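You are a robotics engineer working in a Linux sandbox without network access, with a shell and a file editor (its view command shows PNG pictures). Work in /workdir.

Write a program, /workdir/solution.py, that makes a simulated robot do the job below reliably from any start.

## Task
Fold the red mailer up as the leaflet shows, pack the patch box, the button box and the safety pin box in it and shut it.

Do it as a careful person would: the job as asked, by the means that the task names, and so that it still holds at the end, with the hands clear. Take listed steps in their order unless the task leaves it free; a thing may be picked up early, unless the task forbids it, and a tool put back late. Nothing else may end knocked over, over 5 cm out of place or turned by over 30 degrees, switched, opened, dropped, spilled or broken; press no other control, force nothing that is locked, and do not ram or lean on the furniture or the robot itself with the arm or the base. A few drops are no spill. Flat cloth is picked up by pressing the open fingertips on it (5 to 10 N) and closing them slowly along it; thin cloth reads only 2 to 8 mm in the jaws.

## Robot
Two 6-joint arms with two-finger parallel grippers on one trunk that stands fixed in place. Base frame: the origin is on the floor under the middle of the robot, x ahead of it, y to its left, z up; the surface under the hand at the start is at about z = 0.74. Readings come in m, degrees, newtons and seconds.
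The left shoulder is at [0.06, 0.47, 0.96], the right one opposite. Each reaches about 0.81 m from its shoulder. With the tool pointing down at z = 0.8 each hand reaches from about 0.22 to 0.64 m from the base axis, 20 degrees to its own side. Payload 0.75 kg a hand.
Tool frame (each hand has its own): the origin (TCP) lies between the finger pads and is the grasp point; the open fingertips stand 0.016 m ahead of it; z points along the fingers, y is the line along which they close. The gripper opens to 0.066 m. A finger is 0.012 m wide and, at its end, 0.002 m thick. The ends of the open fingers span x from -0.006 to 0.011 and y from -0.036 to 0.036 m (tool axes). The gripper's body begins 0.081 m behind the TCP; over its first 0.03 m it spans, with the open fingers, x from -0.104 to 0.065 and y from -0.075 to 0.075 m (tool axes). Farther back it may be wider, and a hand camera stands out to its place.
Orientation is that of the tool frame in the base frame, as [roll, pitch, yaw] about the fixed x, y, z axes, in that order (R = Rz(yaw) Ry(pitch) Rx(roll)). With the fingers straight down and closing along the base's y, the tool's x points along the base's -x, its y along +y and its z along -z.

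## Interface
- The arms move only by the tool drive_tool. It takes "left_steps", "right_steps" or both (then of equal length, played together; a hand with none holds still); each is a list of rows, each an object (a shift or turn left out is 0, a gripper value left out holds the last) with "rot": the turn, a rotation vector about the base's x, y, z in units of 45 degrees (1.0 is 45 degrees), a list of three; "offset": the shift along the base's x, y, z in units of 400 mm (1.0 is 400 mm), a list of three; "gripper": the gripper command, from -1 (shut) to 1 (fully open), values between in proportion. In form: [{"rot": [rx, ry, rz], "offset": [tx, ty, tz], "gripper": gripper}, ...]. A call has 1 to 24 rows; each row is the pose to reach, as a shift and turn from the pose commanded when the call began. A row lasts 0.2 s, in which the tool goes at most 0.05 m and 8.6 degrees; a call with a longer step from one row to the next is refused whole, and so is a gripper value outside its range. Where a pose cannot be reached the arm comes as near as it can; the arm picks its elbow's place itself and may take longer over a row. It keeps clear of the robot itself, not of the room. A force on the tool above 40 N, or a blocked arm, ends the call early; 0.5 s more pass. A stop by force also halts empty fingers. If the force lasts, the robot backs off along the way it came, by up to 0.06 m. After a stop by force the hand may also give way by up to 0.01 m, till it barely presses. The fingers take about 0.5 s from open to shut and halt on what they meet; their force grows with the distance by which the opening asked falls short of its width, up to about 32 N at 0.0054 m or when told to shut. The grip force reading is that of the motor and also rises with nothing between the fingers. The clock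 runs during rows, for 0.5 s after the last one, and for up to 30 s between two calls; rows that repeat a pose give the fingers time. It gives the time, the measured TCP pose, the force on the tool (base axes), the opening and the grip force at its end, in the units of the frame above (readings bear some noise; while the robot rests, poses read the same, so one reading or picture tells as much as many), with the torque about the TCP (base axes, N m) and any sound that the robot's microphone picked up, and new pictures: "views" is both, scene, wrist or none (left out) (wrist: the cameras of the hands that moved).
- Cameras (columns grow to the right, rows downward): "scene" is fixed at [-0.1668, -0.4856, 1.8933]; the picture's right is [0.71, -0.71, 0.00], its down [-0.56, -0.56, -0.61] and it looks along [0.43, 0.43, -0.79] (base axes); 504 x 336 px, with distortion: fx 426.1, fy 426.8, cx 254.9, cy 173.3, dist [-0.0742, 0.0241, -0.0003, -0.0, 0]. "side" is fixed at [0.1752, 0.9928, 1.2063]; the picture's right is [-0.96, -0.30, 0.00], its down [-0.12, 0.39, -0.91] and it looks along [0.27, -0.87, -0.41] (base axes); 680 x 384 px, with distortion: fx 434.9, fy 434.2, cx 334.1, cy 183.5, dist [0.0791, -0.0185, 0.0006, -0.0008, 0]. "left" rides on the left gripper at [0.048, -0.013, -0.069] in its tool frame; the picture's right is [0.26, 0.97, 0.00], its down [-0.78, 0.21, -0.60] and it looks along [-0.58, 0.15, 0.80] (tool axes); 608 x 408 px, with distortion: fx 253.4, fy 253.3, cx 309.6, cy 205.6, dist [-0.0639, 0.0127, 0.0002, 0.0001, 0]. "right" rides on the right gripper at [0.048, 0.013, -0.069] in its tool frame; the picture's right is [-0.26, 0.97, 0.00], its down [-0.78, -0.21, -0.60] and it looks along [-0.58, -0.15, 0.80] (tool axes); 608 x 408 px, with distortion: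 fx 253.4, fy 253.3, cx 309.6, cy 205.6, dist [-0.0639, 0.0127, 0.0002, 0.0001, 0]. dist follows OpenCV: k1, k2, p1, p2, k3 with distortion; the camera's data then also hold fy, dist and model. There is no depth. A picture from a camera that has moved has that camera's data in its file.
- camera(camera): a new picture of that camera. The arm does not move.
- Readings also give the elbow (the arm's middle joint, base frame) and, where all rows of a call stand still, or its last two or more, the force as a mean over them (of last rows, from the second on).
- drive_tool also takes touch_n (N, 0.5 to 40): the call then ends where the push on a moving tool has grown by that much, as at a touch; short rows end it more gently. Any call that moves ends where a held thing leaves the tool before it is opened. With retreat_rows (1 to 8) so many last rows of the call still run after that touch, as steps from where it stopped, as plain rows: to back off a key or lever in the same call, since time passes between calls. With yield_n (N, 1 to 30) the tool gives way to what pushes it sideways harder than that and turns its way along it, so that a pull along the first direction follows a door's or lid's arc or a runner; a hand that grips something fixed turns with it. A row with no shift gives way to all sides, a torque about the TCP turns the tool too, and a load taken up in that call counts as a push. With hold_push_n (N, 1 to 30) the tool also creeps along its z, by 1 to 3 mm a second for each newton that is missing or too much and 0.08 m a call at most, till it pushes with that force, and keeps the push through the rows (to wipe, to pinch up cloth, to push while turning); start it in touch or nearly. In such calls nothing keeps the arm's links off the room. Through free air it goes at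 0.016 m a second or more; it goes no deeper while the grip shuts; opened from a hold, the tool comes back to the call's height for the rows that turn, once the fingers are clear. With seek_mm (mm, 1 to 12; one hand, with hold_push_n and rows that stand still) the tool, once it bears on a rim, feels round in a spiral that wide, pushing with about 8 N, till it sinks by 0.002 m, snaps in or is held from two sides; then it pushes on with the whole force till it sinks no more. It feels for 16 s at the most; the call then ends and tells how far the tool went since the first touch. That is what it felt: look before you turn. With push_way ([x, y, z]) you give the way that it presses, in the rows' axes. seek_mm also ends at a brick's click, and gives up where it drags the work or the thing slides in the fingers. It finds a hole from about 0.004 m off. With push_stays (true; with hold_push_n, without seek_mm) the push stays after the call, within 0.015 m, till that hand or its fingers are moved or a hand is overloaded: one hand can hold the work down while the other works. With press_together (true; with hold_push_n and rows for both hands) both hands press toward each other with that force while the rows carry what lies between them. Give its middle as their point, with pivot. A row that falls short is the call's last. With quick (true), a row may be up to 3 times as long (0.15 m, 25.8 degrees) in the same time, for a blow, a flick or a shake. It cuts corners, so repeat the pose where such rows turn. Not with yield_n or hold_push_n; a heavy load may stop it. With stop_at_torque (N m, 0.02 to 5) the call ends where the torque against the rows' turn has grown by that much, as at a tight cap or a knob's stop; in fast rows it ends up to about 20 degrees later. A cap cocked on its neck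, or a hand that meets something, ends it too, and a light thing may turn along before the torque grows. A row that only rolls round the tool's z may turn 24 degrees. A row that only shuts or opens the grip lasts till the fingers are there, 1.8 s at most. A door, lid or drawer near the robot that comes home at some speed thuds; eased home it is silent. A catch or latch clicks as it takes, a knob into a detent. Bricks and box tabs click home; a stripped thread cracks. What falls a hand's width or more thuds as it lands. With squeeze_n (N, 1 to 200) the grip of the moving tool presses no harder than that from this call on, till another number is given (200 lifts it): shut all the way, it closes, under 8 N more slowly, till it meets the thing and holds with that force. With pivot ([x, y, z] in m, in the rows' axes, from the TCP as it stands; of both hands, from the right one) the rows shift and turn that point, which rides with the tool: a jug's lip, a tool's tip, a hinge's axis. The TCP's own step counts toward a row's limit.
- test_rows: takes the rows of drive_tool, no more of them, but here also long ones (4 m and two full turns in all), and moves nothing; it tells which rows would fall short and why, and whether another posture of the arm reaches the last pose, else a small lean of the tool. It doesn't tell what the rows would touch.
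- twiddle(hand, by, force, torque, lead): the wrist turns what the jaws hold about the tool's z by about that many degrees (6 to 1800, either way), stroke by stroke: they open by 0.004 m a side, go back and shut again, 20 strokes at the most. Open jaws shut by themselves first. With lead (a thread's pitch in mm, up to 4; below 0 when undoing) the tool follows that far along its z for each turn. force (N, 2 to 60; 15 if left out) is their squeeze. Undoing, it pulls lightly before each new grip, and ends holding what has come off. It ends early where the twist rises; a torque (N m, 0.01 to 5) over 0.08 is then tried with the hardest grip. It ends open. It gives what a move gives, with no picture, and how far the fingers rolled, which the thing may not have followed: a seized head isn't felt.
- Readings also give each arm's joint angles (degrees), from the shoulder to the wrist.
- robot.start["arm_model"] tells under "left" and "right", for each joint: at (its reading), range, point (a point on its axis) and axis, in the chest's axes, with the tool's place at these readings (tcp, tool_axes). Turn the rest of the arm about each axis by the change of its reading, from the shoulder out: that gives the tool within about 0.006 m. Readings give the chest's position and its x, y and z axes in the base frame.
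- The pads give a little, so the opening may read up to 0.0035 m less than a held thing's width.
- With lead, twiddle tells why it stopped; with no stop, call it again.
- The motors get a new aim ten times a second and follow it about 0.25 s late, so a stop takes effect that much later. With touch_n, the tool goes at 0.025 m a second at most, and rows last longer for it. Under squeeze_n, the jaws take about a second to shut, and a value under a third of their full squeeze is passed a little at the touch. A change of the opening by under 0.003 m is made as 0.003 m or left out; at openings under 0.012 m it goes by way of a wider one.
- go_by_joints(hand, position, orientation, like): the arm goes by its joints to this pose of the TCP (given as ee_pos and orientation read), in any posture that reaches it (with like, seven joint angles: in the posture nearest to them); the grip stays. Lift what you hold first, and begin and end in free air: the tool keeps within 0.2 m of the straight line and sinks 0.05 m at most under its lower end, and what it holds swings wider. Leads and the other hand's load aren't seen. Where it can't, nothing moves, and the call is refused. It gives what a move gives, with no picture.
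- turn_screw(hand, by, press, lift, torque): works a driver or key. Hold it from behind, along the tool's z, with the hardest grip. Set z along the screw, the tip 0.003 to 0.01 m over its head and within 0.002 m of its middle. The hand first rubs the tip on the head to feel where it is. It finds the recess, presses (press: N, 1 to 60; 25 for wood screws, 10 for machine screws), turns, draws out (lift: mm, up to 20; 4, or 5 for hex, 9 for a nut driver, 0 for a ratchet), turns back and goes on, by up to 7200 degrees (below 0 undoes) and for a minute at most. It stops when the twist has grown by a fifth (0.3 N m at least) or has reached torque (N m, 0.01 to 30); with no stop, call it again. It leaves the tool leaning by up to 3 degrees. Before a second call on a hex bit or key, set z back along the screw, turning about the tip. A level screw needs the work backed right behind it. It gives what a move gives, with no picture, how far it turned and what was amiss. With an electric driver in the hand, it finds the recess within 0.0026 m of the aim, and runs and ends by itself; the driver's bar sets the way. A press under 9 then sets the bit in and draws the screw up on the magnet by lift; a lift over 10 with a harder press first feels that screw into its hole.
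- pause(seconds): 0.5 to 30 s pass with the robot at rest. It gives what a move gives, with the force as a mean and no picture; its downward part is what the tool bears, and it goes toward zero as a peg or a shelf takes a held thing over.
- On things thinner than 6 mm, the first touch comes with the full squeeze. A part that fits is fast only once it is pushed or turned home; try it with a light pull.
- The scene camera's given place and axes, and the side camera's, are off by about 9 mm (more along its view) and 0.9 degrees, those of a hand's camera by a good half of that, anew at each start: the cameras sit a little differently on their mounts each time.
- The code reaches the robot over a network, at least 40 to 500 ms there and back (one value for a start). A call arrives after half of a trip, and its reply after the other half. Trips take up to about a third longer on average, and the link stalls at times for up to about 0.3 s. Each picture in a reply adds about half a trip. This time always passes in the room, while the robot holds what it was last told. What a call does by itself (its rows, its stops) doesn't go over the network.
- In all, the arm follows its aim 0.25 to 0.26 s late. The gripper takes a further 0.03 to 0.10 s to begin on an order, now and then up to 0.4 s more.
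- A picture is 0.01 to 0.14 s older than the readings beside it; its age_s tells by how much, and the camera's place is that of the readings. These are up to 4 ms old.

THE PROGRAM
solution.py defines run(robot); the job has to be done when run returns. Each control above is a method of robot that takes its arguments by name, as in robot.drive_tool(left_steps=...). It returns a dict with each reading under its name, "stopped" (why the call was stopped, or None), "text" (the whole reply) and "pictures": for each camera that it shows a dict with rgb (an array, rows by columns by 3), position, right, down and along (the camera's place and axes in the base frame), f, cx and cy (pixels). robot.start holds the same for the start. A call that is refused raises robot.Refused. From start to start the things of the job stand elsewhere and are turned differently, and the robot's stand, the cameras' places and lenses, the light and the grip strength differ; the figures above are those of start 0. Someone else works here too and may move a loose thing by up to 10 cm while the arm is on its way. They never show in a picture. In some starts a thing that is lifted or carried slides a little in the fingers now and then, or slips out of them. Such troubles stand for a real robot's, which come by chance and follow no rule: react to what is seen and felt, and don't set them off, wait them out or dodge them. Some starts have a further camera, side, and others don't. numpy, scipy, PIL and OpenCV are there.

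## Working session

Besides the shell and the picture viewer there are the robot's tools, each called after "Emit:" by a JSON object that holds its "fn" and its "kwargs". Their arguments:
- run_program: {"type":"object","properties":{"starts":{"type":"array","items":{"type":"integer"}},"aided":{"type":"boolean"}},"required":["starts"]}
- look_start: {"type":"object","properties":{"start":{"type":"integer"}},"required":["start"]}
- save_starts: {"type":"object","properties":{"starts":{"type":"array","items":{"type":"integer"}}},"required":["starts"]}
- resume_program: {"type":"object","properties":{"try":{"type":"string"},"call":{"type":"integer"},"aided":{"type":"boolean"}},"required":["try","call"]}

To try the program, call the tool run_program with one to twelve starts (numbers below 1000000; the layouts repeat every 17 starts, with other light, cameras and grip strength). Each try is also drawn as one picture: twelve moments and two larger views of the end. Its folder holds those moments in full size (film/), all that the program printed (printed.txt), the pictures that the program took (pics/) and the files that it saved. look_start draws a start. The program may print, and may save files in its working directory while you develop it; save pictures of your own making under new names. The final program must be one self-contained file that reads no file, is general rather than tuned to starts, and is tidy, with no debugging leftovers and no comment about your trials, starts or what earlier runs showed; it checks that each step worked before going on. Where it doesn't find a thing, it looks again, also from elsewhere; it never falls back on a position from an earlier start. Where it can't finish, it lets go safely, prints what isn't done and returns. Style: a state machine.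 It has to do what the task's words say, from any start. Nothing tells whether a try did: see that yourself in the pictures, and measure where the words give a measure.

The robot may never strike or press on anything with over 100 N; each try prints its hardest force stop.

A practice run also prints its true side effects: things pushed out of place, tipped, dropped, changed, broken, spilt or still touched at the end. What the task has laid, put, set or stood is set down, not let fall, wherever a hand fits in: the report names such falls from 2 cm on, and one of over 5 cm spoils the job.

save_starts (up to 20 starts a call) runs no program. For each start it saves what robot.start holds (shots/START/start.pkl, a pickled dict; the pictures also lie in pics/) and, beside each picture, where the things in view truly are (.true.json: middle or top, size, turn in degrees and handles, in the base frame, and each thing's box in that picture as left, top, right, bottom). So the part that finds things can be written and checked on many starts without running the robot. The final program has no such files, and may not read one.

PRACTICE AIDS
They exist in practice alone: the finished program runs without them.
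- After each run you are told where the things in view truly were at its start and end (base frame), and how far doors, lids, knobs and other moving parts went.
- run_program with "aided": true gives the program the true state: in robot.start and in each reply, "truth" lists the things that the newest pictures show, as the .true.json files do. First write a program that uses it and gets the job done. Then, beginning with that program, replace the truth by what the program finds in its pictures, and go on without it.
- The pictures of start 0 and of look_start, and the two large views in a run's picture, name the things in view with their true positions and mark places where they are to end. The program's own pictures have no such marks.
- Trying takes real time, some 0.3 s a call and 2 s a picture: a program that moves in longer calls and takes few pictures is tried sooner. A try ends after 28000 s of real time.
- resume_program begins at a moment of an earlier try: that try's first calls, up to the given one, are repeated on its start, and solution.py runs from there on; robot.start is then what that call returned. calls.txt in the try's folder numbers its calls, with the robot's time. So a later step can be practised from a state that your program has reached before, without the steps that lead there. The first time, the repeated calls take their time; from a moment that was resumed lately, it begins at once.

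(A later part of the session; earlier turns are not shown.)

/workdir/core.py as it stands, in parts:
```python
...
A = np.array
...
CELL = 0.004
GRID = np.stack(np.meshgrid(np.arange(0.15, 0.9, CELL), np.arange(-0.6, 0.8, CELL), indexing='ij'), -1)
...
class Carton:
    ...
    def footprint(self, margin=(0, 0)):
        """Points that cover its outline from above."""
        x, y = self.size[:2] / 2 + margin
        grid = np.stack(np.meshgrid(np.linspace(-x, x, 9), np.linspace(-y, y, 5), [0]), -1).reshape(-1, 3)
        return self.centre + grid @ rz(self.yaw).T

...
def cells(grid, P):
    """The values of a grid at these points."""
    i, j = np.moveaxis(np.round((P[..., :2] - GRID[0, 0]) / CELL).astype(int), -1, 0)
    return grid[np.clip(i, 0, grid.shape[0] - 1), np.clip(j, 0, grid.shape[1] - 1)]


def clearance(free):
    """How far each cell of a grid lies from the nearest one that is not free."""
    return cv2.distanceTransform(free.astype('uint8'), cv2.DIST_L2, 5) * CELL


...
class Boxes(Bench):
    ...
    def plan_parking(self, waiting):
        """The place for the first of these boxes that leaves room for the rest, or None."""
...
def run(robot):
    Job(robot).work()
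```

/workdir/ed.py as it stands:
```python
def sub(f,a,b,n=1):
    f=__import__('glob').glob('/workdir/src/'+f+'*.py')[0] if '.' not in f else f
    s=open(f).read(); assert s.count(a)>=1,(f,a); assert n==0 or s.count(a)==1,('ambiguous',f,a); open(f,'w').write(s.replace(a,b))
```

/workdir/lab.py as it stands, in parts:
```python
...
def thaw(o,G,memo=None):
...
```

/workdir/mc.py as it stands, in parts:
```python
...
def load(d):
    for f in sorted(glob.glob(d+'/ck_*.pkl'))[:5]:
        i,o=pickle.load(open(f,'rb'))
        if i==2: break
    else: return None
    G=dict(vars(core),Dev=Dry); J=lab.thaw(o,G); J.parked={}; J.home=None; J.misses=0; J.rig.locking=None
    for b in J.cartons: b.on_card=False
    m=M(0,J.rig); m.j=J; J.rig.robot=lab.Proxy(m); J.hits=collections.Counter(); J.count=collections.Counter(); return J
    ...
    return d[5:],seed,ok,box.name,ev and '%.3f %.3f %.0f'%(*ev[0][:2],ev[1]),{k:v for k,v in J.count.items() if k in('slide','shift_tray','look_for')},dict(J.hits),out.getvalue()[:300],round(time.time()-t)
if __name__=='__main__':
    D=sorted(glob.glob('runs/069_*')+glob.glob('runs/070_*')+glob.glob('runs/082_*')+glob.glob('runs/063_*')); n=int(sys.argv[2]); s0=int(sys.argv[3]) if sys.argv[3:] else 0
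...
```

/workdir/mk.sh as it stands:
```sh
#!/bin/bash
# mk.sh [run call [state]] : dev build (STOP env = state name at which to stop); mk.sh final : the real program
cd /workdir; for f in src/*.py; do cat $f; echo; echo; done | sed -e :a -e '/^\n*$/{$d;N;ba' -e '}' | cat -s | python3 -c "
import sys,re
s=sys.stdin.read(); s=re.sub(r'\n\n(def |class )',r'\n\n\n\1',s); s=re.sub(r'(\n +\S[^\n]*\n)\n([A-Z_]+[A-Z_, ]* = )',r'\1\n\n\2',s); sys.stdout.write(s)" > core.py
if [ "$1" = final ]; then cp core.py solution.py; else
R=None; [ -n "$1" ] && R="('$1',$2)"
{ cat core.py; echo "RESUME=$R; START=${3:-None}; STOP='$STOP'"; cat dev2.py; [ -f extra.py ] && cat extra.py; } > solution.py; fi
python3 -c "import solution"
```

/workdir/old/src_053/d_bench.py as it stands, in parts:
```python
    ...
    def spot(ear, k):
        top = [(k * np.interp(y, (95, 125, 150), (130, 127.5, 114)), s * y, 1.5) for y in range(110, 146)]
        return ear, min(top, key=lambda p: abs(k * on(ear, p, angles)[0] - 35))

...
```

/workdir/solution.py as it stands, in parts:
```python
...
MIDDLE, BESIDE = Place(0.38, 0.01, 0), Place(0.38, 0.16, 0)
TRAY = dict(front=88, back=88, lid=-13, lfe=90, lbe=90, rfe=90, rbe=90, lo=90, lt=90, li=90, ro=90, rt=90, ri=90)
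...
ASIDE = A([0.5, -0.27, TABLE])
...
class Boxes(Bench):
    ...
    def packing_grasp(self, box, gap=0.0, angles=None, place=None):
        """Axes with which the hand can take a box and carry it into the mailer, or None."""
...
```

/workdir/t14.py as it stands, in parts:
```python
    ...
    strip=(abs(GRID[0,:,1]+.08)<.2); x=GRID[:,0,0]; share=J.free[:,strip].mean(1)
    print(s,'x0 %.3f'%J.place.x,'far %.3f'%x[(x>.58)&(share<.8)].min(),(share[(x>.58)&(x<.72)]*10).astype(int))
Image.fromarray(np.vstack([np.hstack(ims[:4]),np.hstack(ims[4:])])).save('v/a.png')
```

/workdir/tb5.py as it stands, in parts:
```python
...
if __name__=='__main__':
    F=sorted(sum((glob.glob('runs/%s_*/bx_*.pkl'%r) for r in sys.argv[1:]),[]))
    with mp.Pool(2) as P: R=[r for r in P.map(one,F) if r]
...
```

```bash
cd /workdir && cat > fm.py <<'E'
"fm.py run.start ... : free map with the planned parking spots"
import sys,pickle,glob,lab,core
from core import *
def load(d):
    for f in sorted(glob.glob(d+'/ck_*.pkl'))[:5]:
        i,o=pickle.load(open(f,'rb'))
        if i==2: break
    else: return None
    J=lab.thaw(o,dict(vars(core),Dev=Job)); J.parked={}; J.home=None; J.misses=0
    for b in J.cartons: b.on_card=False
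    return J
def plan(J):
    pa,bu,pi=J.cartons; order=[bu,pa,pi]
    for k,b in enumerate(order):
        s=J.plan_parking(order[k:])
        if s is None: return False
        b.centre,b.yaw=s.centre,s.yaw
    return True
if __name__=='__main__':
    T=[]
    for a in sys.argv[1:]:
        J=load('runs/'+a.replace('.','_start')); ok=plan(J); S=3
        im=cv2.resize(np.dstack([J.free*120]*3).astype('uint8'),None,fx=S,fy=S,interpolation=0)
        def px(p): return tuple(((p[:2]-GRID[0,0])/CELL*S+S/2).astype(int)[::-1].tolist())
        for b,c in zip(J.cartons,((0,255,255),(255,100,0),(0,255,0))):
            P=b.footprint()[[0,8,44,36]]; cv2.polylines(im,[A([px(p) for p in P])],True,c,1)
        (u0,v0),(u1,v1)=px(A([.18,-.46])),px(A([.72,-.04])); im=np.ascontiguousarray(im[max(v0,0):v1,max(u0,0):u1][::-1,::-1]); cv2.putText(im,a,(3,14),0,.5,(0,255,255),1); T.append(im)
        room=clearance(J.free)
        print(a,ok,'far %.3f'%J.right.far,['%.3f %.3f %d spare %.0f'%(*b.centre[:2],b.yaw,1e3*cells(room,b.footprint()).min()) for b in J.cartons])
    T+=[T[0]*0]*(-len(T)%4); cv2.imwrite('v/a.png',np.vstack([np.hstack(T[i:i+4]) for i in range(0,len(T),4)]))
E
python3 fm.py 085.137 085.154 085.120 073.86 069.3 070.37 082.88 082.90
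```

```text
085.137 True far 0.612 ['0.540 -0.202 0 spare 32', '0.510 -0.274 0 spare 30', '0.590 -0.298 0 spare 8']
085.154 True far 0.612 ['0.540 -0.202 0 spare 32', '0.510 -0.274 0 spare 28', '0.280 -0.234 -90 spare 13']
085.120 True far 0.612 ['0.540 -0.202 0 spare 32', '0.510 -0.274 0 spare 28', '0.280 -0.234 -90 spare 9']
073.86 True far 0.610 ['0.540 -0.202 0 spare 28', '0.510 -0.274 0 spare 28', '0.280 -0.274 -90 spare 24']
069.3 True far 0.628 ['0.540 -0.202 0 spare 67', '0.510 -0.274 0 spare 28', '0.590 -0.274 0 spare 32']
070.37 True far 0.628 ['0.540 -0.202 0 spare 66', '0.510 -0.274 0 spare 28', '0.590 -0.274 0 spare 30']
082.88 True far 0.628 ['0.540 -0.202 0 spare 64', '0.510 -0.274 0 spare 28', '0.590 -0.274 0 spare 32']
082.90 True far 0.612 ['0.540 -0.202 0 spare 32', '0.510 -0.274 0 spare 68', '0.500 -0.338 0 spare 12']
```

View /workdir/v/a.png

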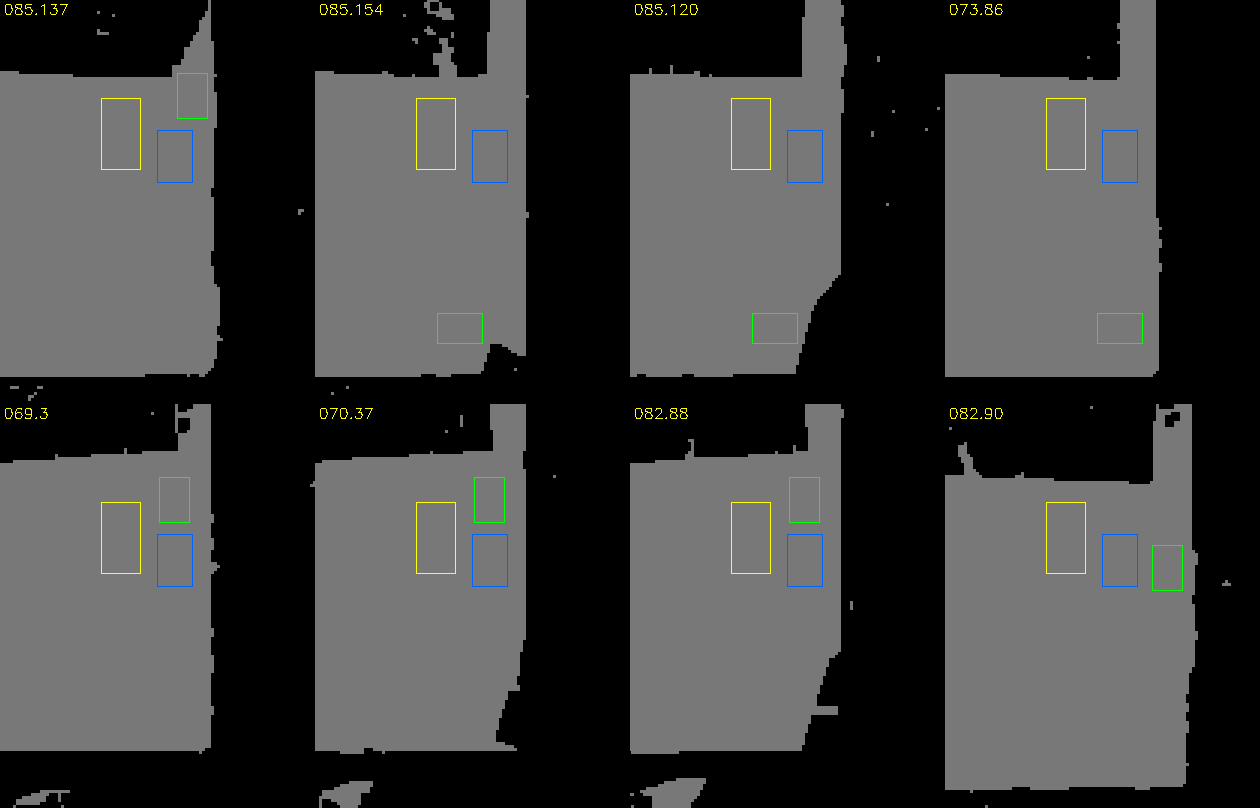

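```bash
cd /workdir && cat > fm2.py <<'E'
import sys,glob,time,multiprocessing as mp
from fm import *
cv2.setNumThreads(1)
def one(d):
    J=load(d)
    if J is None: return None
    t=time.process_time(); ok=plan(J); room=clearance(J.free)
    return '%2d %s %s far %.3f | '%(int(d.split('start')[1])%17,d[5:].replace('_start','.'),ok,J.right.far)+' | '.join('%.2f %.3f %3d s%.0f'%(*b.centre[:2],b.yaw,1e3*cells(room,b.footprint()).min()) for b in J.cartons)+' %.0fs'%(time.process_time()-t)
if __name__=='__main__':
    D=[d for r in '061 063 069 070 073 082 085'.split() for d in glob.glob('runs/%s_*'%r)]
    with mp.Pool(2) as P: print('\n'.join(sorted(filter(None,P.map(one,D)))))
E
time python3 fm2.py > /tmp/plan_old.txt; cat /tmp/plan_old.txt
```

```text
 0 061.0 True far 0.610 | 0.54 -0.202   0 s32 | 0.51 -0.274   0 s64 | 0.50 -0.338   0 s12 21s
 0 063.0 True far 0.610 | 0.54 -0.202   0 s33 | 0.51 -0.274   0 s64 | 0.50 -0.338   0 s12 20s
 0 070.51 True far 0.610 | 0.54 -0.202   0 s32 | 0.51 -0.274   0 s64 | 0.51 -0.338   0 s12 21s
 1 063.1 True far 0.610 | 0.54 -0.202   0 s32 | 0.51 -0.274   0 s34 | 0.28 -0.274 -90 s24 16s
 1 069.18 True far 0.610 | 0.54 -0.202   0 s28 | 0.51 -0.274   0 s28 | 0.28 -0.274 -90 s20 17s
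 1 073.69 True far 0.612 | 0.54 -0.202   0 s32 | 0.51 -0.274   0 s32 | 0.59 -0.298   0 s8 16s
 1 073.86 True far 0.610 | 0.54 -0.202   0 s28 | 0.51 -0.274   0 s28 | 0.28 -0.274 -90 s24 16s
 1 085.120 True far 0.612 | 0.54 -0.202   0 s32 | 0.51 -0.274   0 s28 | 0.28 -0.234 -90 s9 15s
 1 085.137 True far 0.612 | 0.54 -0.202   0 s32 | 0.51 -0.274   0 s30 | 0.59 -0.298   0 s8 17s
 1 085.154 True far 0.612 | 0.54 -0.202   0 s32 | 0.51 -0.274   0 s28 | 0.28 -0.234 -90 s13 15s
 2 061.2 True far 0.610 | 0.50 -0.346   0 s52 | 0.51 -0.274   0 s120 | 0.54 -0.210   0 s96 41s
 2 063.2 True far 0.610 | 0.50 -0.346   0 s52 | 0.51 -0.274   0 s120 | 0.54 -0.210   0 s96 36s
 2 070.53 True far 0.660 | 0.54 -0.202   0 s80 | 0.51 -0.274   0 s70 | 0.51 -0.338   0 s21 35s
 3 061.3 True far 0.610 | 0.54 -0.202   0 s66 | 0.51 -0.274   0 s28 | 0.59 -0.274   0 s32 15s
 3 069.3 True far 0.628 | 0.54 -0.202   0 s67 | 0.51 -0.274   0 s28 | 0.59 -0.274   0 s32 16s
 3 070.37 True far 0.628 | 0.54 -0.202   0 s66 | 0.51 -0.274   0 s28 | 0.59 -0.274   0 s30 19s
 3 082.88 True far 0.628 | 0.54 -0.202   0 s64 | 0.51 -0.274   0 s28 | 0.59 -0.274   0 s32 18s
 4 069.4 True far 0.670 | 0.54 -0.194   0 s92 | 0.51 -0.266   0 s24 | 0.59 -0.274   0 s20 15s
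 5 063.5 True far 0.610 | 0.54 -0.202   0 s34 | 0.51 -0.274   0 s72 | 0.50 -0.338   0 s12 21s
 5 070.39 True far 0.612 | 0.54 -0.202   0 s33 | 0.51 -0.274   0 s72 | 0.50 -0.338   0 s16 23s
 5 082.90 True far 0.612 | 0.54 -0.202   0 s32 | 0.51 -0.274   0 s68 | 0.50 -0.338   0 s12 20s
 6 069.6 True far 0.670 | 0.54 -0.202   0 s108 | 0.51 -0.274   0 s73 | 0.51 -0.338   0 s22 32s
 6 070.40 True far 0.670 | 0.54 -0.202   0 s111 | 0.51 -0.274   0 s68 | 0.51 -0.338   0 s23 28s
 6 082.74 True far 0.670 | 0.50 -0.346   0 s54 | 0.51 -0.274   0 s130 | 0.54 -0.210   0 s128 37s
 7 061.7 True far 0.610 | 0.54 -0.202   0 s96 | 0.51 -0.274   0 s63 | 0.59 -0.274   0 s60 17s
 7 069.7 True far 0.668 | 0.54 -0.202   0 s96 | 0.51 -0.274   0 s63 | 0.58 -0.274 -90 s68 20s
 7 070.41 True far 0.668 | 0.54 -0.202   0 s96 | 0.51 -0.274   0 s83 | 0.50 -0.338   0 s20 27s
 8 069.8 True far 0.610 | 0.54 -0.202   0 s28 | 0.51 -0.274   0 s64 | 0.53 -0.338   0 s14 21s
 9 063.9 True far 0.610 | 0.54 -0.202   0 s28 | 0.51 -0.274   0 s68 | 0.50 -0.338   0 s16 23s
 9 070.43 True far 0.610 | 0.54 -0.202   0 s28 | 0.51 -0.274   0 s68 | 0.52 -0.338   0 s12 20s
10 069.10 True far 0.628 | 0.50 -0.346   0 s44 | 0.51 -0.274   0 s84 | 0.54 -0.210   0 s70 36s
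10 070.44 True far 0.628 | 0.50 -0.346   0 s44 | 0.51 -0.274   0 s83 | 0.54 -0.210   0 s68 30s
11 063.11 True far 0.610 | 0.54 -0.202   0 s55 | 0.51 -0.274   0 s69 | 0.59 -0.274   0 s16 18s
11 070.45 True far 0.632 | 0.54 -0.202   0 s52 | 0.51 -0.274   0 s72 | 0.58 -0.274 -90 s32 23s
12 069.12 True far 0.624 | 0.54 -0.202   0 s54 | 0.51 -0.274   0 s84 | 0.50 -0.338   0 s20 24s
12 070.12 True far 0.620 | 0.54 -0.202   0 s54 | 0.51 -0.274   0 s80 | 0.50 -0.338   0 s16 25s
13 061.13 True far 0.610 | 0.54 -0.202   0 s80 | 0.51 -0.274   0 s68 | 0.59 -0.274   0 s36 22s
13 063.13 True far 0.610 | 0.54 -0.202   0 s79 | 0.51 -0.274   0 s68 | 0.59 -0.274   0 s34 26s
13 069.30 True far 0.656 | 0.54 -0.202   0 s79 | 0.51 -0.274   0 s72 | 0.58 -0.274 -90 s52 24s
13 082.81 True far 0.656 | 0.54 -0.202   0 s76 | 0.51 -0.274   0 s84 | 0.50 -0.338   0 s20 29s
14 063.14 True far 0.610 | 0.54 -0.202   0 s76 | 0.51 -0.274   0 s28 | 0.59 -0.274   0 s36 14s
14 069.14 True far 0.640 | 0.54 -0.202   0 s76 | 0.51 -0.274   0 s28 | 0.58 -0.274 -90 s24 19s
14 070.48 True far 0.640 | 0.54 -0.202   0 s72 | 0.51 -0.274   0 s32 | 0.58 -0.274 -90 s24 20s
15 069.15 True far 0.632 | 0.50 -0.346   0 s48 | 0.51 -0.274   0 s92 | 0.54 -0.210   0 s72 40s
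15 070.15 True far 0.636 | 0.50 -0.346   0 s48 | 0.51 -0.274   0 s93 | 0.54 -0.210   0 s72 42s
16 061.16 True far 0.610 | 0.54 -0.202   0 s68 | 0.51 -0.274   0 s73 | 0.59 -0.274   0 s39 19s
16 069.16 True far 0.628 | 0.54 -0.202   0 s68 | 0.51 -0.274   0 s71 | 0.59 -0.274   0 s40 22s
real	9m23.595s
user	18m14.219s
sys	0m0.191s
```

```bash
cd /workdir && python3 - <<'E'
from ed import sub
sub('f_','''        room, found = clearance(~taken), []
''','''        rooms, found = (clearance(~taken), clearance(self.free)), []
''')
sub('f_','''            spare = cells(room, spot.footprint()).min()
            if spare > 0.007 and self.packing_grasp(spot, 0.015, TRAY, MIDDLE) is not None:
                found.append((math.hypot(*(spot.centre - ASIDE)[:2]) - 3 * min(spare, 0.02), spot))
''','''            spare, to_edge = (cells(room, spot.footprint()).min() for room in rooms)
            if spare > 0.007 and self.packing_grasp(spot, 0.015, TRAY, MIDDLE) is not None:
                cost = math.hypot(*(spot.centre - ASIDE)[:2]) - 3 * min(spare, 0.02) + (to_edge < 0.011)
                found.append((cost, spot))
''')
E
./mk.sh final && awk 'length>120' solution.py; sed -i "s/    with mp.Pool(2)/    D=[d for d in D if not sys.argv[1:] or str(int(d.split('start')[1])%17) in sys.argv[1:]]\n    with mp.Pool(2)/" fm2.py; time python3 fm2.py 0 1 5 9
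```

```text
 0 061.0 True far 0.610 | 0.54 -0.202   0 s32 | 0.51 -0.274   0 s64 | 0.50 -0.338   0 s12 25s
 0 063.0 True far 0.610 | 0.54 -0.202   0 s33 | 0.51 -0.274   0 s64 | 0.50 -0.338   0 s12 22s
 0 070.51 True far 0.610 | 0.54 -0.202   0 s32 | 0.51 -0.274   0 s64 | 0.51 -0.338   0 s12 25s
 1 063.1 True far 0.610 | 0.54 -0.202   0 s32 | 0.51 -0.274   0 s34 | 0.28 -0.274 -90 s24 23s
 1 069.18 True far 0.610 | 0.54 -0.202   0 s28 | 0.51 -0.274   0 s28 | 0.28 -0.274 -90 s20 15s
 1 073.69 True far 0.612 | 0.54 -0.202   0 s32 | 0.51 -0.274   0 s32 | 0.28 -0.242 -90 s13 21s
 1 073.86 True far 0.610 | 0.54 -0.202   0 s28 | 0.51 -0.274   0 s28 | 0.28 -0.274 -90 s24 18s
 1 085.120 True far 0.612 | 0.54 -0.202   0 s32 | 0.51 -0.274   0 s28 | 0.28 -0.226 -90 s17 19s
 1 085.137 True far 0.612 | 0.54 -0.202   0 s32 | 0.51 -0.274   0 s30 | 0.28 -0.274 -90 s28 17s
 1 085.154 True far 0.612 | 0.54 -0.202   0 s32 | 0.51 -0.274   0 s28 | 0.28 -0.234 -90 s13 16s
 5 063.5 True far 0.610 | 0.54 -0.202   0 s34 | 0.51 -0.274   0 s72 | 0.50 -0.338   0 s12 26s
 5 070.39 True far 0.612 | 0.54 -0.202   0 s33 | 0.51 -0.274   0 s72 | 0.50 -0.338   0 s16 22s
 5 082.90 True far 0.612 | 0.54 -0.202   0 s32 | 0.51 -0.274   0 s68 | 0.50 -0.338   0 s12 28s
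 9 063.9 True far 0.610 | 0.54 -0.202   0 s28 | 0.51 -0.274   0 s68 | 0.50 -0.338   0 s16 25s
 9 070.43 True far 0.610 | 0.54 -0.202   0 s28 | 0.51 -0.274   0 s68 | 0.52 -0.338   0 s12 23s
real	2m47.129s
user	5m25.422s
sys	0m0.129s
```

```bash
cd /workdir && cp solution.py old/final_086.py && rm -rf old/src_086 && cp -r src old/src_086; grep -c "RESUME\|import lab" solution.py
```

```text
0
```

Emit:
{"fn": "run_program", "kwargs": {"starts": [115,116,117,118,119,121,171,188,123,124,125,126]}}

```text
start 115: the program ran to its end; ended at 1438 s after 805 calls; force stops 0; side effects: none; picture: runs/086_start115/film.png
truly, at the start (base frame, m): red mailer middle [0.425, 0.293, 0.741], turned -77.0 degrees; patch box middle [0.415, -0.044, 0.748], turned -91.0 degrees; red mailer inside top [0.429, 0.294, 0.743], turned -77.0 degrees; button box middle [0.345, -0.085, 0.748], turned -82.0 degrees; safety pin box middle [0.497, -0.052, 0.748], turned -58.0 degrees; red mailer right inner wall middle [0.474, 0.084, 0.741], turned to 0.0 degrees (shut 90.0, open 0.0); red mailer right front ear middle [0.362, 0.153, 0.741], turned to -0.0 degrees (shut 90.0, open 0.0); red mailer right wall top middle [0.465, 0.123, 0.741], turned to 0.0 degrees (shut 90.0, open 0.0); red mailer right outer wall middle [0.456, 0.161, 0.741], turned to -0.0 degrees (shut 90.0, open 0.0); red mailer left outer wall middle [0.394, 0.424, 0.741], turned to -0.0 degrees (shut 90.0, open 0.0); red mailer left wall top middle [0.385, 0.463, 0.741], turned to 0.0 degrees (shut 90.0, open 0.0); red mailer left front ear middle [0.306, 0.389, 0.741], turned to -0.0 degrees (shut 90.0, open 0.0); red mailer left back ear middle [0.489, 0.433, 0.741], turned to 0.0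 degrees (shut 90.0, open 0.0); red mailer front wall middle [0.333, 0.271, 0.741], turned to 0.0 degrees (shut 90.0, open 0.0); red mailer back wall middle [0.518, 0.315, 0.741], turned to -0.0 degrees (shut 90.0, open 0.0); red mailer left inner wall middle [0.376, 0.501, 0.741], turned to 0.0 degrees (shut 90.0, open 0.0)
truly, at the end (base frame, m): red mailer middle [0.382, 0.013, 0.741], turned -87.0 degrees; patch box middle [0.389, 0.064, 0.751], turned 2.0 degrees; red mailer inside top [0.386, 0.013, 0.743], turned -87.0 degrees; button box middle [0.386, -0.045, 0.751], turned 4.0 degrees; safety pin box middle [0.384, 0.008, 0.751], turned -178.0 degrees; red mailer left wall top middle [0.377, 0.108, 0.815], turned to 90.2 degrees (shut 90.0, open 0.0); red mailer left front ear middle [0.345, 0.106, 0.777], turned to 89.5 degrees (shut 90.0, open 0.0); red mailer left outer wall middle [0.377, 0.111, 0.778], turned to 89.6 degrees (shut 90.0, open 0.0); red mailer left lid wing middle [0.379, 0.1, 0.785], turned to 90.1 degrees (shut 90.0, open 0.0); red mailer left inner wall middle [0.378, 0.104, 0.779], turned to 89.3 degrees (shut 90.0, open 0.0); red mailer left back ear middle [0.409, 0.109, 0.776], turned to 89.5 degrees (shut 90.0, open 0.0); red mailer right wall top middle [0.386, -0.083, 0.815], turned to 90.2 degrees (shut 90.0, open 0.0); red mailer right front ear middle [0.353, -0.084, 0.777], turned to 89.6 degrees (shut 90.0, open 0.0); red mailer right outer wall middle [0.386, -0.086, 0.778], turned to 89.6 degrees (shut 90.0, open 0.0); red mailer right inner wall middle [0.386, -0.079, 0.779], turned to 89.2 degrees (shut 90.0, open 0.0); red mailer right lid wing middle [0.387, -0.074, 0.785], turned to 91.2 degrees (shut 90.0, open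 0.0)
truly, parts that move: red mailer right inner wall turns from 90 (shut) to 0 (open) degrees: 0 at the start, 0 to 108.3 on the way, 89.2 at the end; red mailer right front ear turns from 90 (shut) to 0 (open) degrees: -0 at the start, -27.8 to 156.7 on the way, 89.6 at the end; red mailer right wall top turns from 90 (shut) to 0 (open) degrees: 0 at the start, -0.2 to 98.7 on the way, 90.2 at the end; red mailer right outer wall turns from 90 (shut) to 0 (open) degrees: -0 at the start, -1.9 to 90.3 on the way, 89.6 at the end; red mailer left outer wall turns from 90 (shut) to 0 (open) degrees: -0 at the start, -0.9 to 89.9 on the way, 89.6 at the end; red mailer left wall top turns from 90 (shut) to 0 (open) degrees: 0 at the start, 0 to 98.4 on the way, 90.2 at the end; red mailer left front ear turns from 90 (shut) to 0 (open) degrees: -0 at the start, -27.8 to 149.5 on the way, 89.5 at the end; red mailer left back ear turns from 90 (shut) to 0 (open) degrees: 0 at the start, -21.2 to 154 on the way, 89.5 at the end

start 116: the program ran to its end; ended at 1378 s after 765 calls; force stops 0; side effects: none; picture: runs/086_start116/film.png
truly, at the start (base frame, m): red mailer middle [0.422, 0.334, 0.741], turned -86.0 degrees; patch box middle [0.443, -0.014, 0.748], turned -81.0 degrees; red mailer inside top [0.426, 0.334, 0.743], turned -86.0 degrees; button box middle [0.343, 0.015, 0.748], turned -70.0 degrees; safety pin box middle [0.543, 0.005, 0.748], turned -116.0 degrees; red mailer right inner wall middle [0.436, 0.12, 0.741], turned to 0.0 degrees (shut 90.0, open 0.0); red mailer right wall top middle [0.434, 0.159, 0.741], turned to 0.0 degrees (shut 90.0, open 0.0); red mailer front wall middle [0.327, 0.327, 0.741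], turned to 0.0 degrees (shut 90.0, open 0.0); red mailer right front ear middle [0.336, 0.206, 0.741], turned to -0.0 degrees (shut 90.0, open 0.0); red mailer right outer wall middle [0.431, 0.199, 0.741], turned to -0.0 degrees (shut 90.0, open 0.0); red mailer left front ear middle [0.319, 0.448, 0.741], turned to -0.0 degrees (shut 90.0, open 0.0); red mailer left outer wall middle [0.412, 0.468, 0.741], turned to -0.0 degrees (shut 90.0, open 0.0); red mailer back wall middle [0.517, 0.34, 0.741], turned to -0.0 degrees (shut 90.0, open 0.0); red mailer left wall top middle [0.41, 0.508, 0.741], turned to 0.0 degrees (shut 90.0, open 0.0); red mailer left back ear middle [0.507, 0.461, 0.741], turned to 0.0 degrees (shut 90.0, open 0.0); red mailer right back ear middle [0.524, 0.219, 0.741], turned to 0.0 degrees (shut 90.0, open 0.0)
truly, at the end (base frame, m): red mailer middle [0.377, 0.017, 0.741], turned -89.0 degrees; patch box middle [0.382, 0.07, 0.751], turned 0.0 degrees; red mailer inside top [0.381, 0.017, 0.743], turned -89.0 degrees; button box middle [0.379, -0.038, 0.751], turned 1.0 degrees; safety pin box middle [0.379, 0.013, 0.751], turned 1.0 degrees; red mailer left wall top middle [0.375, 0.112, 0.815], turned to 89.8 degrees (shut 90.0, open 0.0); red mailer left front ear middle [0.343, 0.112, 0.777], turned to 89.5 degrees (shut 90.0, open 0.0); red mailer right wall top middle [0.378, -0.078, 0.815], turned to 90.2 degrees (shut 90.0, open 0.0); red mailer left outer wall middle [0.375, 0.116, 0.778], turned to 89.6 degrees (shut 90.0, open 0.0); red mailer left inner wall middle [0.376, 0.109, 0.779], turned to 89.6 degrees (shut 90.0, open 0.0); red mailer left lid wing middle [0.377, 0.103, 0.785], turned to 91.7 degrees (shut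 90.0, open 0.0); red mailer left back ear middle [0.407, 0.113, 0.776], turned to 89.5 degrees (shut 90.0, open 0.0); red mailer right front ear middle [0.345, -0.078, 0.777], turned to 89.6 degrees (shut 90.0, open 0.0); red mailer right outer wall middle [0.378, -0.081, 0.778], turned to 89.6 degrees (shut 90.0, open 0.0); red mailer right inner wall middle [0.378, -0.074, 0.779], turned to 89.2 degrees (shut 90.0, open 0.0); red mailer right lid wing middle [0.379, -0.069, 0.785], turned to 90.5 degrees (shut 90.0, open 0.0)
truly, parts that move: red mailer right inner wall turns from 90 (shut) to 0 (open) degrees: 0 at the start, 0 to 109.8 on the way, 89.2 at the end; red mailer right wall top turns from 90 (shut) to 0 (open) degrees: 0 at the start, -0.1 to 98.8 on the way, 90.2 at the end; red mailer front wall turns from 90 (shut) to 0 (open) degrees: 0 at the start, 0 to 148.4 on the way, 89.3 at the end; red mailer right front ear turns from 90 (shut) to 0 (open) degrees: -0 at the start, -27.8 to 153.3 on the way, 89.6 at the end; red mailer right outer wall turns from 90 (shut) to 0 (open) degrees: -0 at the start, -1.1 to 90.3 on the way, 89.6 at the end; red mailer left front ear turns from 90 (shut) to 0 (open) degrees: -0 at the start, -27.8 to 151.3 on the way, 89.5 at the end; red mailer left outer wall turns from 90 (shut) to 0 (open) degrees: -0 at the start, -0.3 to 90.3 on the way, 89.6 at the end; red mailer back wall turns from 90 (shut) to 0 (open) degrees: -0 at the start, -0 to 91 on the way, 91 at the end

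start 117: the program ran to its end; ended at 1386 s after 778 calls; force stops 0; side effects: none; picture: runs/086_start117/film.png
truly, at the start (base frame, m): red mailer middle [0.379, 0.264, 0.741], turned -100.0 degrees; patch box middle [0.383, -0.143, 0.748], turned -79.0 degrees; red mailer inside top [0.383, 0.264, 0.743], turned -100.0 degrees; button box middle [0.298, -0.117, 0.748], turned -105.0 degrees; safety pin box middle [0.489, -0.079, 0.748], turned -113.0 degrees; red mailer right inner wall middle [0.342, 0.054, 0.741], turned to 0.0 degrees (shut 90.0, open 0.0); red mailer left outer wall middle [0.403, 0.397, 0.741], turned to -0.0 degrees (shut 90.0, open 0.0); red mailer back wall middle [0.473, 0.248, 0.741], turned to -0.0 degrees (shut 90.0, open 0.0); red mailer front wall middle [0.286, 0.281, 0.741], turned to 0.0 degrees (shut 90.0, open 0.0); red mailer left back ear middle [0.493, 0.367, 0.741], turned to 0.0 degrees (shut 90.0, open 0.0); red mailer left front ear middle [0.308, 0.4, 0.741], turned to -0.0 degrees (shut 90.0, open 0.0); red mailer left wall top middle [0.41, 0.436, 0.741], turned to 0.0 degrees (shut 90.0, open 0.0); red mailer right wall top middle [0.349, 0.092, 0.741], turned to 0.0 degrees (shut 90.0, open 0.0); red mailer left inner wall middle [0.417, 0.475, 0.741], turned to 0.0 degrees (shut 90.0, open 0.0); red mailer right outer wall middle [0.356, 0.131, 0.741], turned to -0.0 degrees (shut 90.0, open 0.0); red mailer lid middle [0.566, 0.231, 0.741], turned to -0.0 degrees (shut 90.0, open 0.0)
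truly, at the end (base frame, m): red mailer middle [0.375, 0.002, 0.741], turned -90.0 degrees; patch box middle [0.38, 0.053, 0.751], turned -1.0 degrees; red mailer inside top [0.379, 0.002, 0.743], turned -90.0 degrees; button box middle [0.379, -0.056, 0.751], turned 2.0 degrees; safety pin box middle [0.379, -0.003, 0.751], turned 0.0 degrees; tea towel middle [0.402, 0.651, 0.76], its own corners [[0.445, 0.638, 0.741], [0.481, 0.758, 0.742], [0.404, 0.738, 0.742], [0.287, 0.594, 0.741]], 24% lying open; red mailer left wall top middle [0.375, 0.098, 0.815], turned to 90.4 degrees (shut 90.0, open 0.0); red mailer right wall top middle [0.375, -0.093, 0.815], turned to 90.2 degrees (shut 90.0, open 0.0); red mailer left front ear middle [0.342, 0.098, 0.777], turned to 89.5 degrees (shut 90.0, open 0.0); red mailer right front ear middle [0.342, -0.093, 0.777], turned to 89.5 degrees (shut 90.0, open 0.0); red mailer left outer wall middle [0.375, 0.101, 0.778], turned to 89.6 degrees (shut 90.0, open 0.0); red mailer right outer wall middle [0.375, -0.096, 0.778], turned to 89.6 degrees (shut 90.0, open 0.0); red mailer left inner wall middle [0.375, 0.094, 0.779], turned to 89.1 degrees (shut 90.0, open 0.0); red mailer left lid wing middle [0.377, 0.089, 0.785], turned to 91.8 degrees (shut 90.0, open 0.0); red mailer right inner wall middle [0.375, -0.089, 0.779], turned to 89.3 degrees (shut 90.0, open 0.0); red mailer right lid wing middle [0.376, -0.084, 0.785], turned to 90.3 degrees (shut 90.0, open 0.0)
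truly, parts that move: red mailer right inner wall turns from 90 (shut) to 0 (open) degrees: 0 at the start, 0 to 109.5 on the way, 89.3 at the end; red mailer left outer wall turns from 90 (shut) to 0 (open) degrees: -0 at the start, -0.4 to 90.2 on the way, 89.6 at the end; red mailer back wall turns from 90 (shut) to 0 (open) degrees: -0 at the start, -0 to 90.9 on the way, 90.8 at the end; red mailer front wall turns from 90 (shut) to 0 (open) degrees: 0 at the start, 0 to 146.8 on the way, 89.4 at the end; red mailer left back ear turns from 90 (shut) to 0 (open) degrees: 0 at the start, -21.8 to 147.7 on the way, 89.5 at the end; red mailer left front ear turns from 90 (shut) to 0 (open) degrees: -0 at the start, -24.3 to 149.6 on the way, 89.5 at the end; red mailer left wall top turns from 90 (shut) to 0 (open) degrees: 0 at the start, 0 to 99.4 on the way, 90.4 at the end; red mailer right wall top turns from 90 (shut) to 0 (open) degrees: 0 at the start, -0.3 to 99.3 on the way, 90.2 at the end

start 118: the program ran to its end; ended at 1365 s after 758 calls; force stops 0; side effects: none; picture: runs/086_start118/film.png
truly, at the start (base frame, m): red mailer middle [0.41, 0.291, 0.741], turned -96.0 degrees; patch box middle [0.433, -0.049, 0.748], turned -113.0 degrees; red mailer inside top [0.414, 0.29, 0.743], turned -96.0 degrees; button box middle [0.328, -0.077, 0.748], turned -107.0 degrees; safety pin box middle [0.535, -0.024, 0.748], turned -91.0 degrees; red mailer right inner wall middle [0.389, 0.078, 0.741], turned to 0.0 degrees (shut 90.0, open 0.0); red mailer right wall top middle [0.393, 0.117, 0.741], turned to 0.0 degrees (shut 90.0, open 0.0); red mailer front wall middle [0.315, 0.3, 0.741], turned to 0.0 degrees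 (shut 90.0, open 0.0); red mailer left front ear middle [0.328, 0.421, 0.741], turned to -0.0 degrees (shut 90.0, open 0.0); red mailer right outer wall middle [0.397, 0.156, 0.741], turned to -0.0 degrees (shut 90.0, open 0.0); red mailer left outer wall middle [0.424, 0.425, 0.741], turned to -0.0 degrees (shut 90.0, open 0.0); red mailer left wall top middle [0.427, 0.465, 0.741], turned to 0.0 degrees (shut 90.0, open 0.0); red mailer right front ear middle [0.304, 0.179, 0.741], turned to -0.0 degrees (shut 90.0, open 0.0); red mailer right back ear middle [0.492, 0.161, 0.741], turned to 0.0 degrees (shut 90.0, open 0.0); red mailer back wall middle [0.505, 0.281, 0.741], turned to -0.0 degrees (shut 90.0, open 0.0); red mailer left back ear middle [0.516, 0.402, 0.741], turned to 0.0 degrees (shut 90.0, open 0.0)
truly, at the end (base frame, m): red mailer middle [0.386, 0.009, 0.741], turned -87.0 degrees; patch box middle [0.387, 0.06, 0.751], turned 2.0 degrees; red mailer inside top [0.39, 0.009, 0.743], turned -87.0 degrees; button box middle [0.393, -0.048, 0.751], turned 3.0 degrees; safety pin box middle [0.388, 0.005, 0.751], turned -177.0 degrees; red mailer left wall top middle [0.381, 0.104, 0.814], turned to 90.8 degrees (shut 90.0, open 0.0); red mailer right wall top middle [0.391, -0.086, 0.814], turned to 90.9 degrees (shut 90.0, open 0.0); red mailer left front ear middle [0.348, 0.102, 0.777], turned to 89.5 degrees (shut 90.0, open 0.0); red mailer left outer wall middle [0.38, 0.107, 0.778], turned to 89.6 degrees (shut 90.0, open 0.0); red mailer left inner wall middle [0.381, 0.1, 0.778], turned to 88.6 degrees (shut 90.0, open 0.0); red mailer left lid wing middle [0.383, 0.095, 0.785], turned to 91.0 degrees (shut 90.0, open 0.0); red mailer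 left back ear middle [0.413, 0.106, 0.776], turned to 89.5 degrees (shut 90.0, open 0.0); red mailer right front ear middle [0.358, -0.088, 0.777], turned to 89.5 degrees (shut 90.0, open 0.0); red mailer right outer wall middle [0.391, -0.09, 0.778], turned to 89.6 degrees (shut 90.0, open 0.0); red mailer right inner wall middle [0.39, -0.082, 0.778], turned to 88.5 degrees (shut 90.0, open 0.0); red mailer right lid wing middle [0.392, -0.077, 0.785], turned to 91.6 degrees (shut 90.0, open 0.0)
truly, parts that move: red mailer right inner wall turns from 90 (shut) to 0 (open) degrees: 0 at the start, 0 to 104.8 on the way, 88.5 at the end; red mailer right wall top turns from 90 (shut) to 0 (open) degrees: 0 at the start, -0.2 to 94.8 on the way, 90.9 at the end; red mailer front wall turns from 90 (shut) to 0 (open) degrees: 0 at the start, 0 to 149.2 on the way, 89.4 at the end; red mailer left front ear turns from 90 (shut) to 0 (open) degrees: -0 at the start, -31.2 to 153 on the way, 89.5 at the end; red mailer right outer wall turns from 90 (shut) to 0 (open) degrees: -0 at the start, -2 to 90.3 on the way, 89.6 at the end; red mailer left outer wall turns from 90 (shut) to 0 (open) degrees: -0 at the start, -0.6 to 90.3 on the way, 89.6 at the end; red mailer left wall top turns from 90 (shut) to 0 (open) degrees: 0 at the start, 0 to 99.5 on the way, 90.8 at the end; red mailer right front ear turns from 90 (shut) to 0 (open) degrees: -0 at the start, -31.2 to 152.1 on the way, 89.5 at the end

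start 119: the program ran to its end; ended at 1341 s after 748 calls; force stops 0; side effects: none; picture: runs/086_start119/film.png
truly, at the start (base frame, m): red mailer middle [0.361, 0.286, 0.741], turned -74.0 degrees; patch box middle [0.398, -0.048, 0.748], turned -84.0 degrees; red mailer inside top [0.365, 0.287, 0.743], turned -74.0 degrees; button box middle [0.298, -0.054, 0.748], turned -105.0 degrees; safety pin box middle [0.476, -0.035, 0.748], turned -108.0 degrees; red mailer right inner wall middle [0.42, 0.08, 0.741], turned to 0.0 degrees (shut 90.0, open 0.0); red mailer right wall top middle [0.409, 0.118, 0.741], turned to 0.0 degrees (shut 90.0, open 0.0); red mailer right front ear middle [0.304, 0.143, 0.741], turned to -0.0 degrees (shut 90.0, open 0.0); red mailer front wall middle [0.27, 0.26, 0.741], turned to 0.0 degrees (shut 90.0, open 0.0); red mailer left outer wall middle [0.324, 0.416, 0.741], turned to -0.0 degrees (shut 90.0, open 0.0); red mailer left front ear middle [0.237, 0.377, 0.741], turned to -0.0 degrees (shut 90.0, open 0.0); red mailer right outer wall middle [0.398, 0.156, 0.741], turned to -0.0 degrees (shut 90.0, open 0.0); red mailer left wall top middle [0.313, 0.454, 0.741], turned to 0.0 degrees (shut 90.0, open 0.0); red mailer back wall middle [0.453, 0.312, 0.741], turned to -0.0 degrees (shut 90.0, open 0.0); red mailer left back ear middle [0.418, 0.428, 0.741], turned to 0.0 degrees (shut 90.0, open 0.0); red mailer left inner wall middle [0.302, 0.492, 0.741], turned to 0.0 degrees (shut 90.0, open 0.0)
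truly, at the end (base frame, m): red mailer middle [0.38, 0.005, 0.741], turned -89.0 degrees; patch box middle [0.386, 0.057, 0.751], turned 1.0 degrees; red mailer inside top [0.384, 0.005, 0.743], turned -89.0 degrees; button box middle [0.386, -0.051, 0.751], turned 2.0 degrees; safety pin box middle [0.384, 0.002, 0.751], turned 1.0 degrees; red mailer left wall top middle [0.378, 0.1, 0.815], turned to 88.4 degrees (shut 90.0, open 0.0); red mailer right wall top middle [0.382, -0.09, 0.815], turned to 90.1 degrees (shut 90.0, open 0.0); red mailer left front ear middle [0.345, 0.099, 0.777], turned to 89.5 degrees (shut 90.0, open 0.0); red mailer left outer wall middle [0.378, 0.103, 0.778], turned to 89.6 degrees (shut 90.0, open 0.0); red mailer left inner wall middle [0.378, 0.096, 0.779], turned to 91.0 degrees (shut 90.0, open 0.0); red mailer left lid wing middle [0.38, 0.091, 0.785], turned to 91.9 degrees (shut 90.0, open 0.0); red mailer right front ear middle [0.349, -0.091, 0.777], turned to 89.5 degrees (shut 90.0, open 0.0); red mailer right outer wall middle [0.382, -0.094, 0.778], turned to 89.6 degrees (shut 90.0, open 0.0); red mailer left back ear middle [0.41, 0.101, 0.776], turned to 89.5 degrees (shut 90.0, open 0.0); red mailer right lid wing middle [0.384, -0.082, 0.785], turned to 89.2 degrees (shut 90.0, open 0.0); red mailer right inner wall middle [0.382, -0.086, 0.779], turned to 89.3 degrees (shut 90.0, open 0.0)
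truly, parts that move: red mailer right inner wall turns from 90 (shut) to 0 (open) degrees: 0 at the start, 0 to 109.8 on the way, 89.3 at the end; red mailer right wall top turns from 90 (shut) to 0 (open) degrees: 0 at the start, -0.5 to 97.9 on the way, 90.1 at the end; red mailer right front ear turns from 90 (shut) to 0 (open) degrees: -0 at the start, -27.8 to 151.9 on the way, 89.5 at the end; red mailer front wall turns from 90 (shut) to 0 (open) degrees: 0 at the start, 0 to 148.4 on the way, 89.4 at the end; red mailer left outer wall turns from 90 (shut) to 0 (open) degrees: -0 at the start, -0.3 to 90.3 on the way, 89.6 at the end; red mailer left front ear turns from 90 (shut) to 0 (open) degrees: -0 at the start, -27.8 to 150.8 on the way, 89.5 at the end; red mailer right outer wall turns from 90 (shut) to 0 (open) degrees: -0 at the start, -2.5 to 90.3 on the way, 89.6 at the end; red mailer left wall top turns from 90 (shut) to 0 (open) degrees: 0 at the start, 0 to 99.5 on the way, 88.4 at the end
Stopped while trying to set the button box aside: stopped in row 8 (right hand): the held thing left the tool; the commanded pose is now the measured one

start 121: the program ran to its end; ended at 1369 s after 743 calls; force stops 0; side effects: none; picture: runs/086_start121/film.png
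truly, at the start (base frame, m): red mailer middle [0.365, 0.25, 0.741], turned -100.0 degrees; patch box middle [0.378, -0.131, 0.748], turned -88.0 degrees; red mailer inside top [0.369, 0.249, 0.743], turned -100.0 degrees; button box middle [0.292, -0.106, 0.748], turned -94.0 degrees; safety pin box middle [0.457, -0.097, 0.748], turned -84.0 degrees; red mailer right inner wall middle [0.326, 0.04, 0.741], turned to 0.0 degrees (shut 90.0, open 0.0); red mailer right wall top middle [0.333, 0.078, 0.741], turned to 0.0 degrees (shut 90.0, open 0.0); red mailer right outer wall middle [0.341, 0.117, 0.741], turned to -0.0 degrees (shut 90.0, open 0.0); red mailer right back ear middle [0.436, 0.114, 0.741], turned to 0.0 degrees (shut 90.0, open 0.0); red mailer right front ear middle [0.25, 0.148, 0.741], turned to -0.0 degrees (shut 90.0, open 0.0); red mailer right lid wing middle [0.53, 0.104, 0.741], turned to 0.0 degrees (shut 90.0, open 0.0); red mailer front wall middle [0.271, 0.267, 0.741], turned to 0.0 degrees (shut 90.0, open 0.0); red mailer left front ear middle [0.294, 0.386, 0.741], turned to -0.0 degrees (shut 90.0, open 0.0); red mailer back wall middle [0.459, 0.233, 0.741], turned to -0.0 degrees (shut 90.0, open 0.0); red mailer left outer wall middle [0.389, 0.383, 0.741], turned to -0.0 degrees (shut 90.0, open 0.0)
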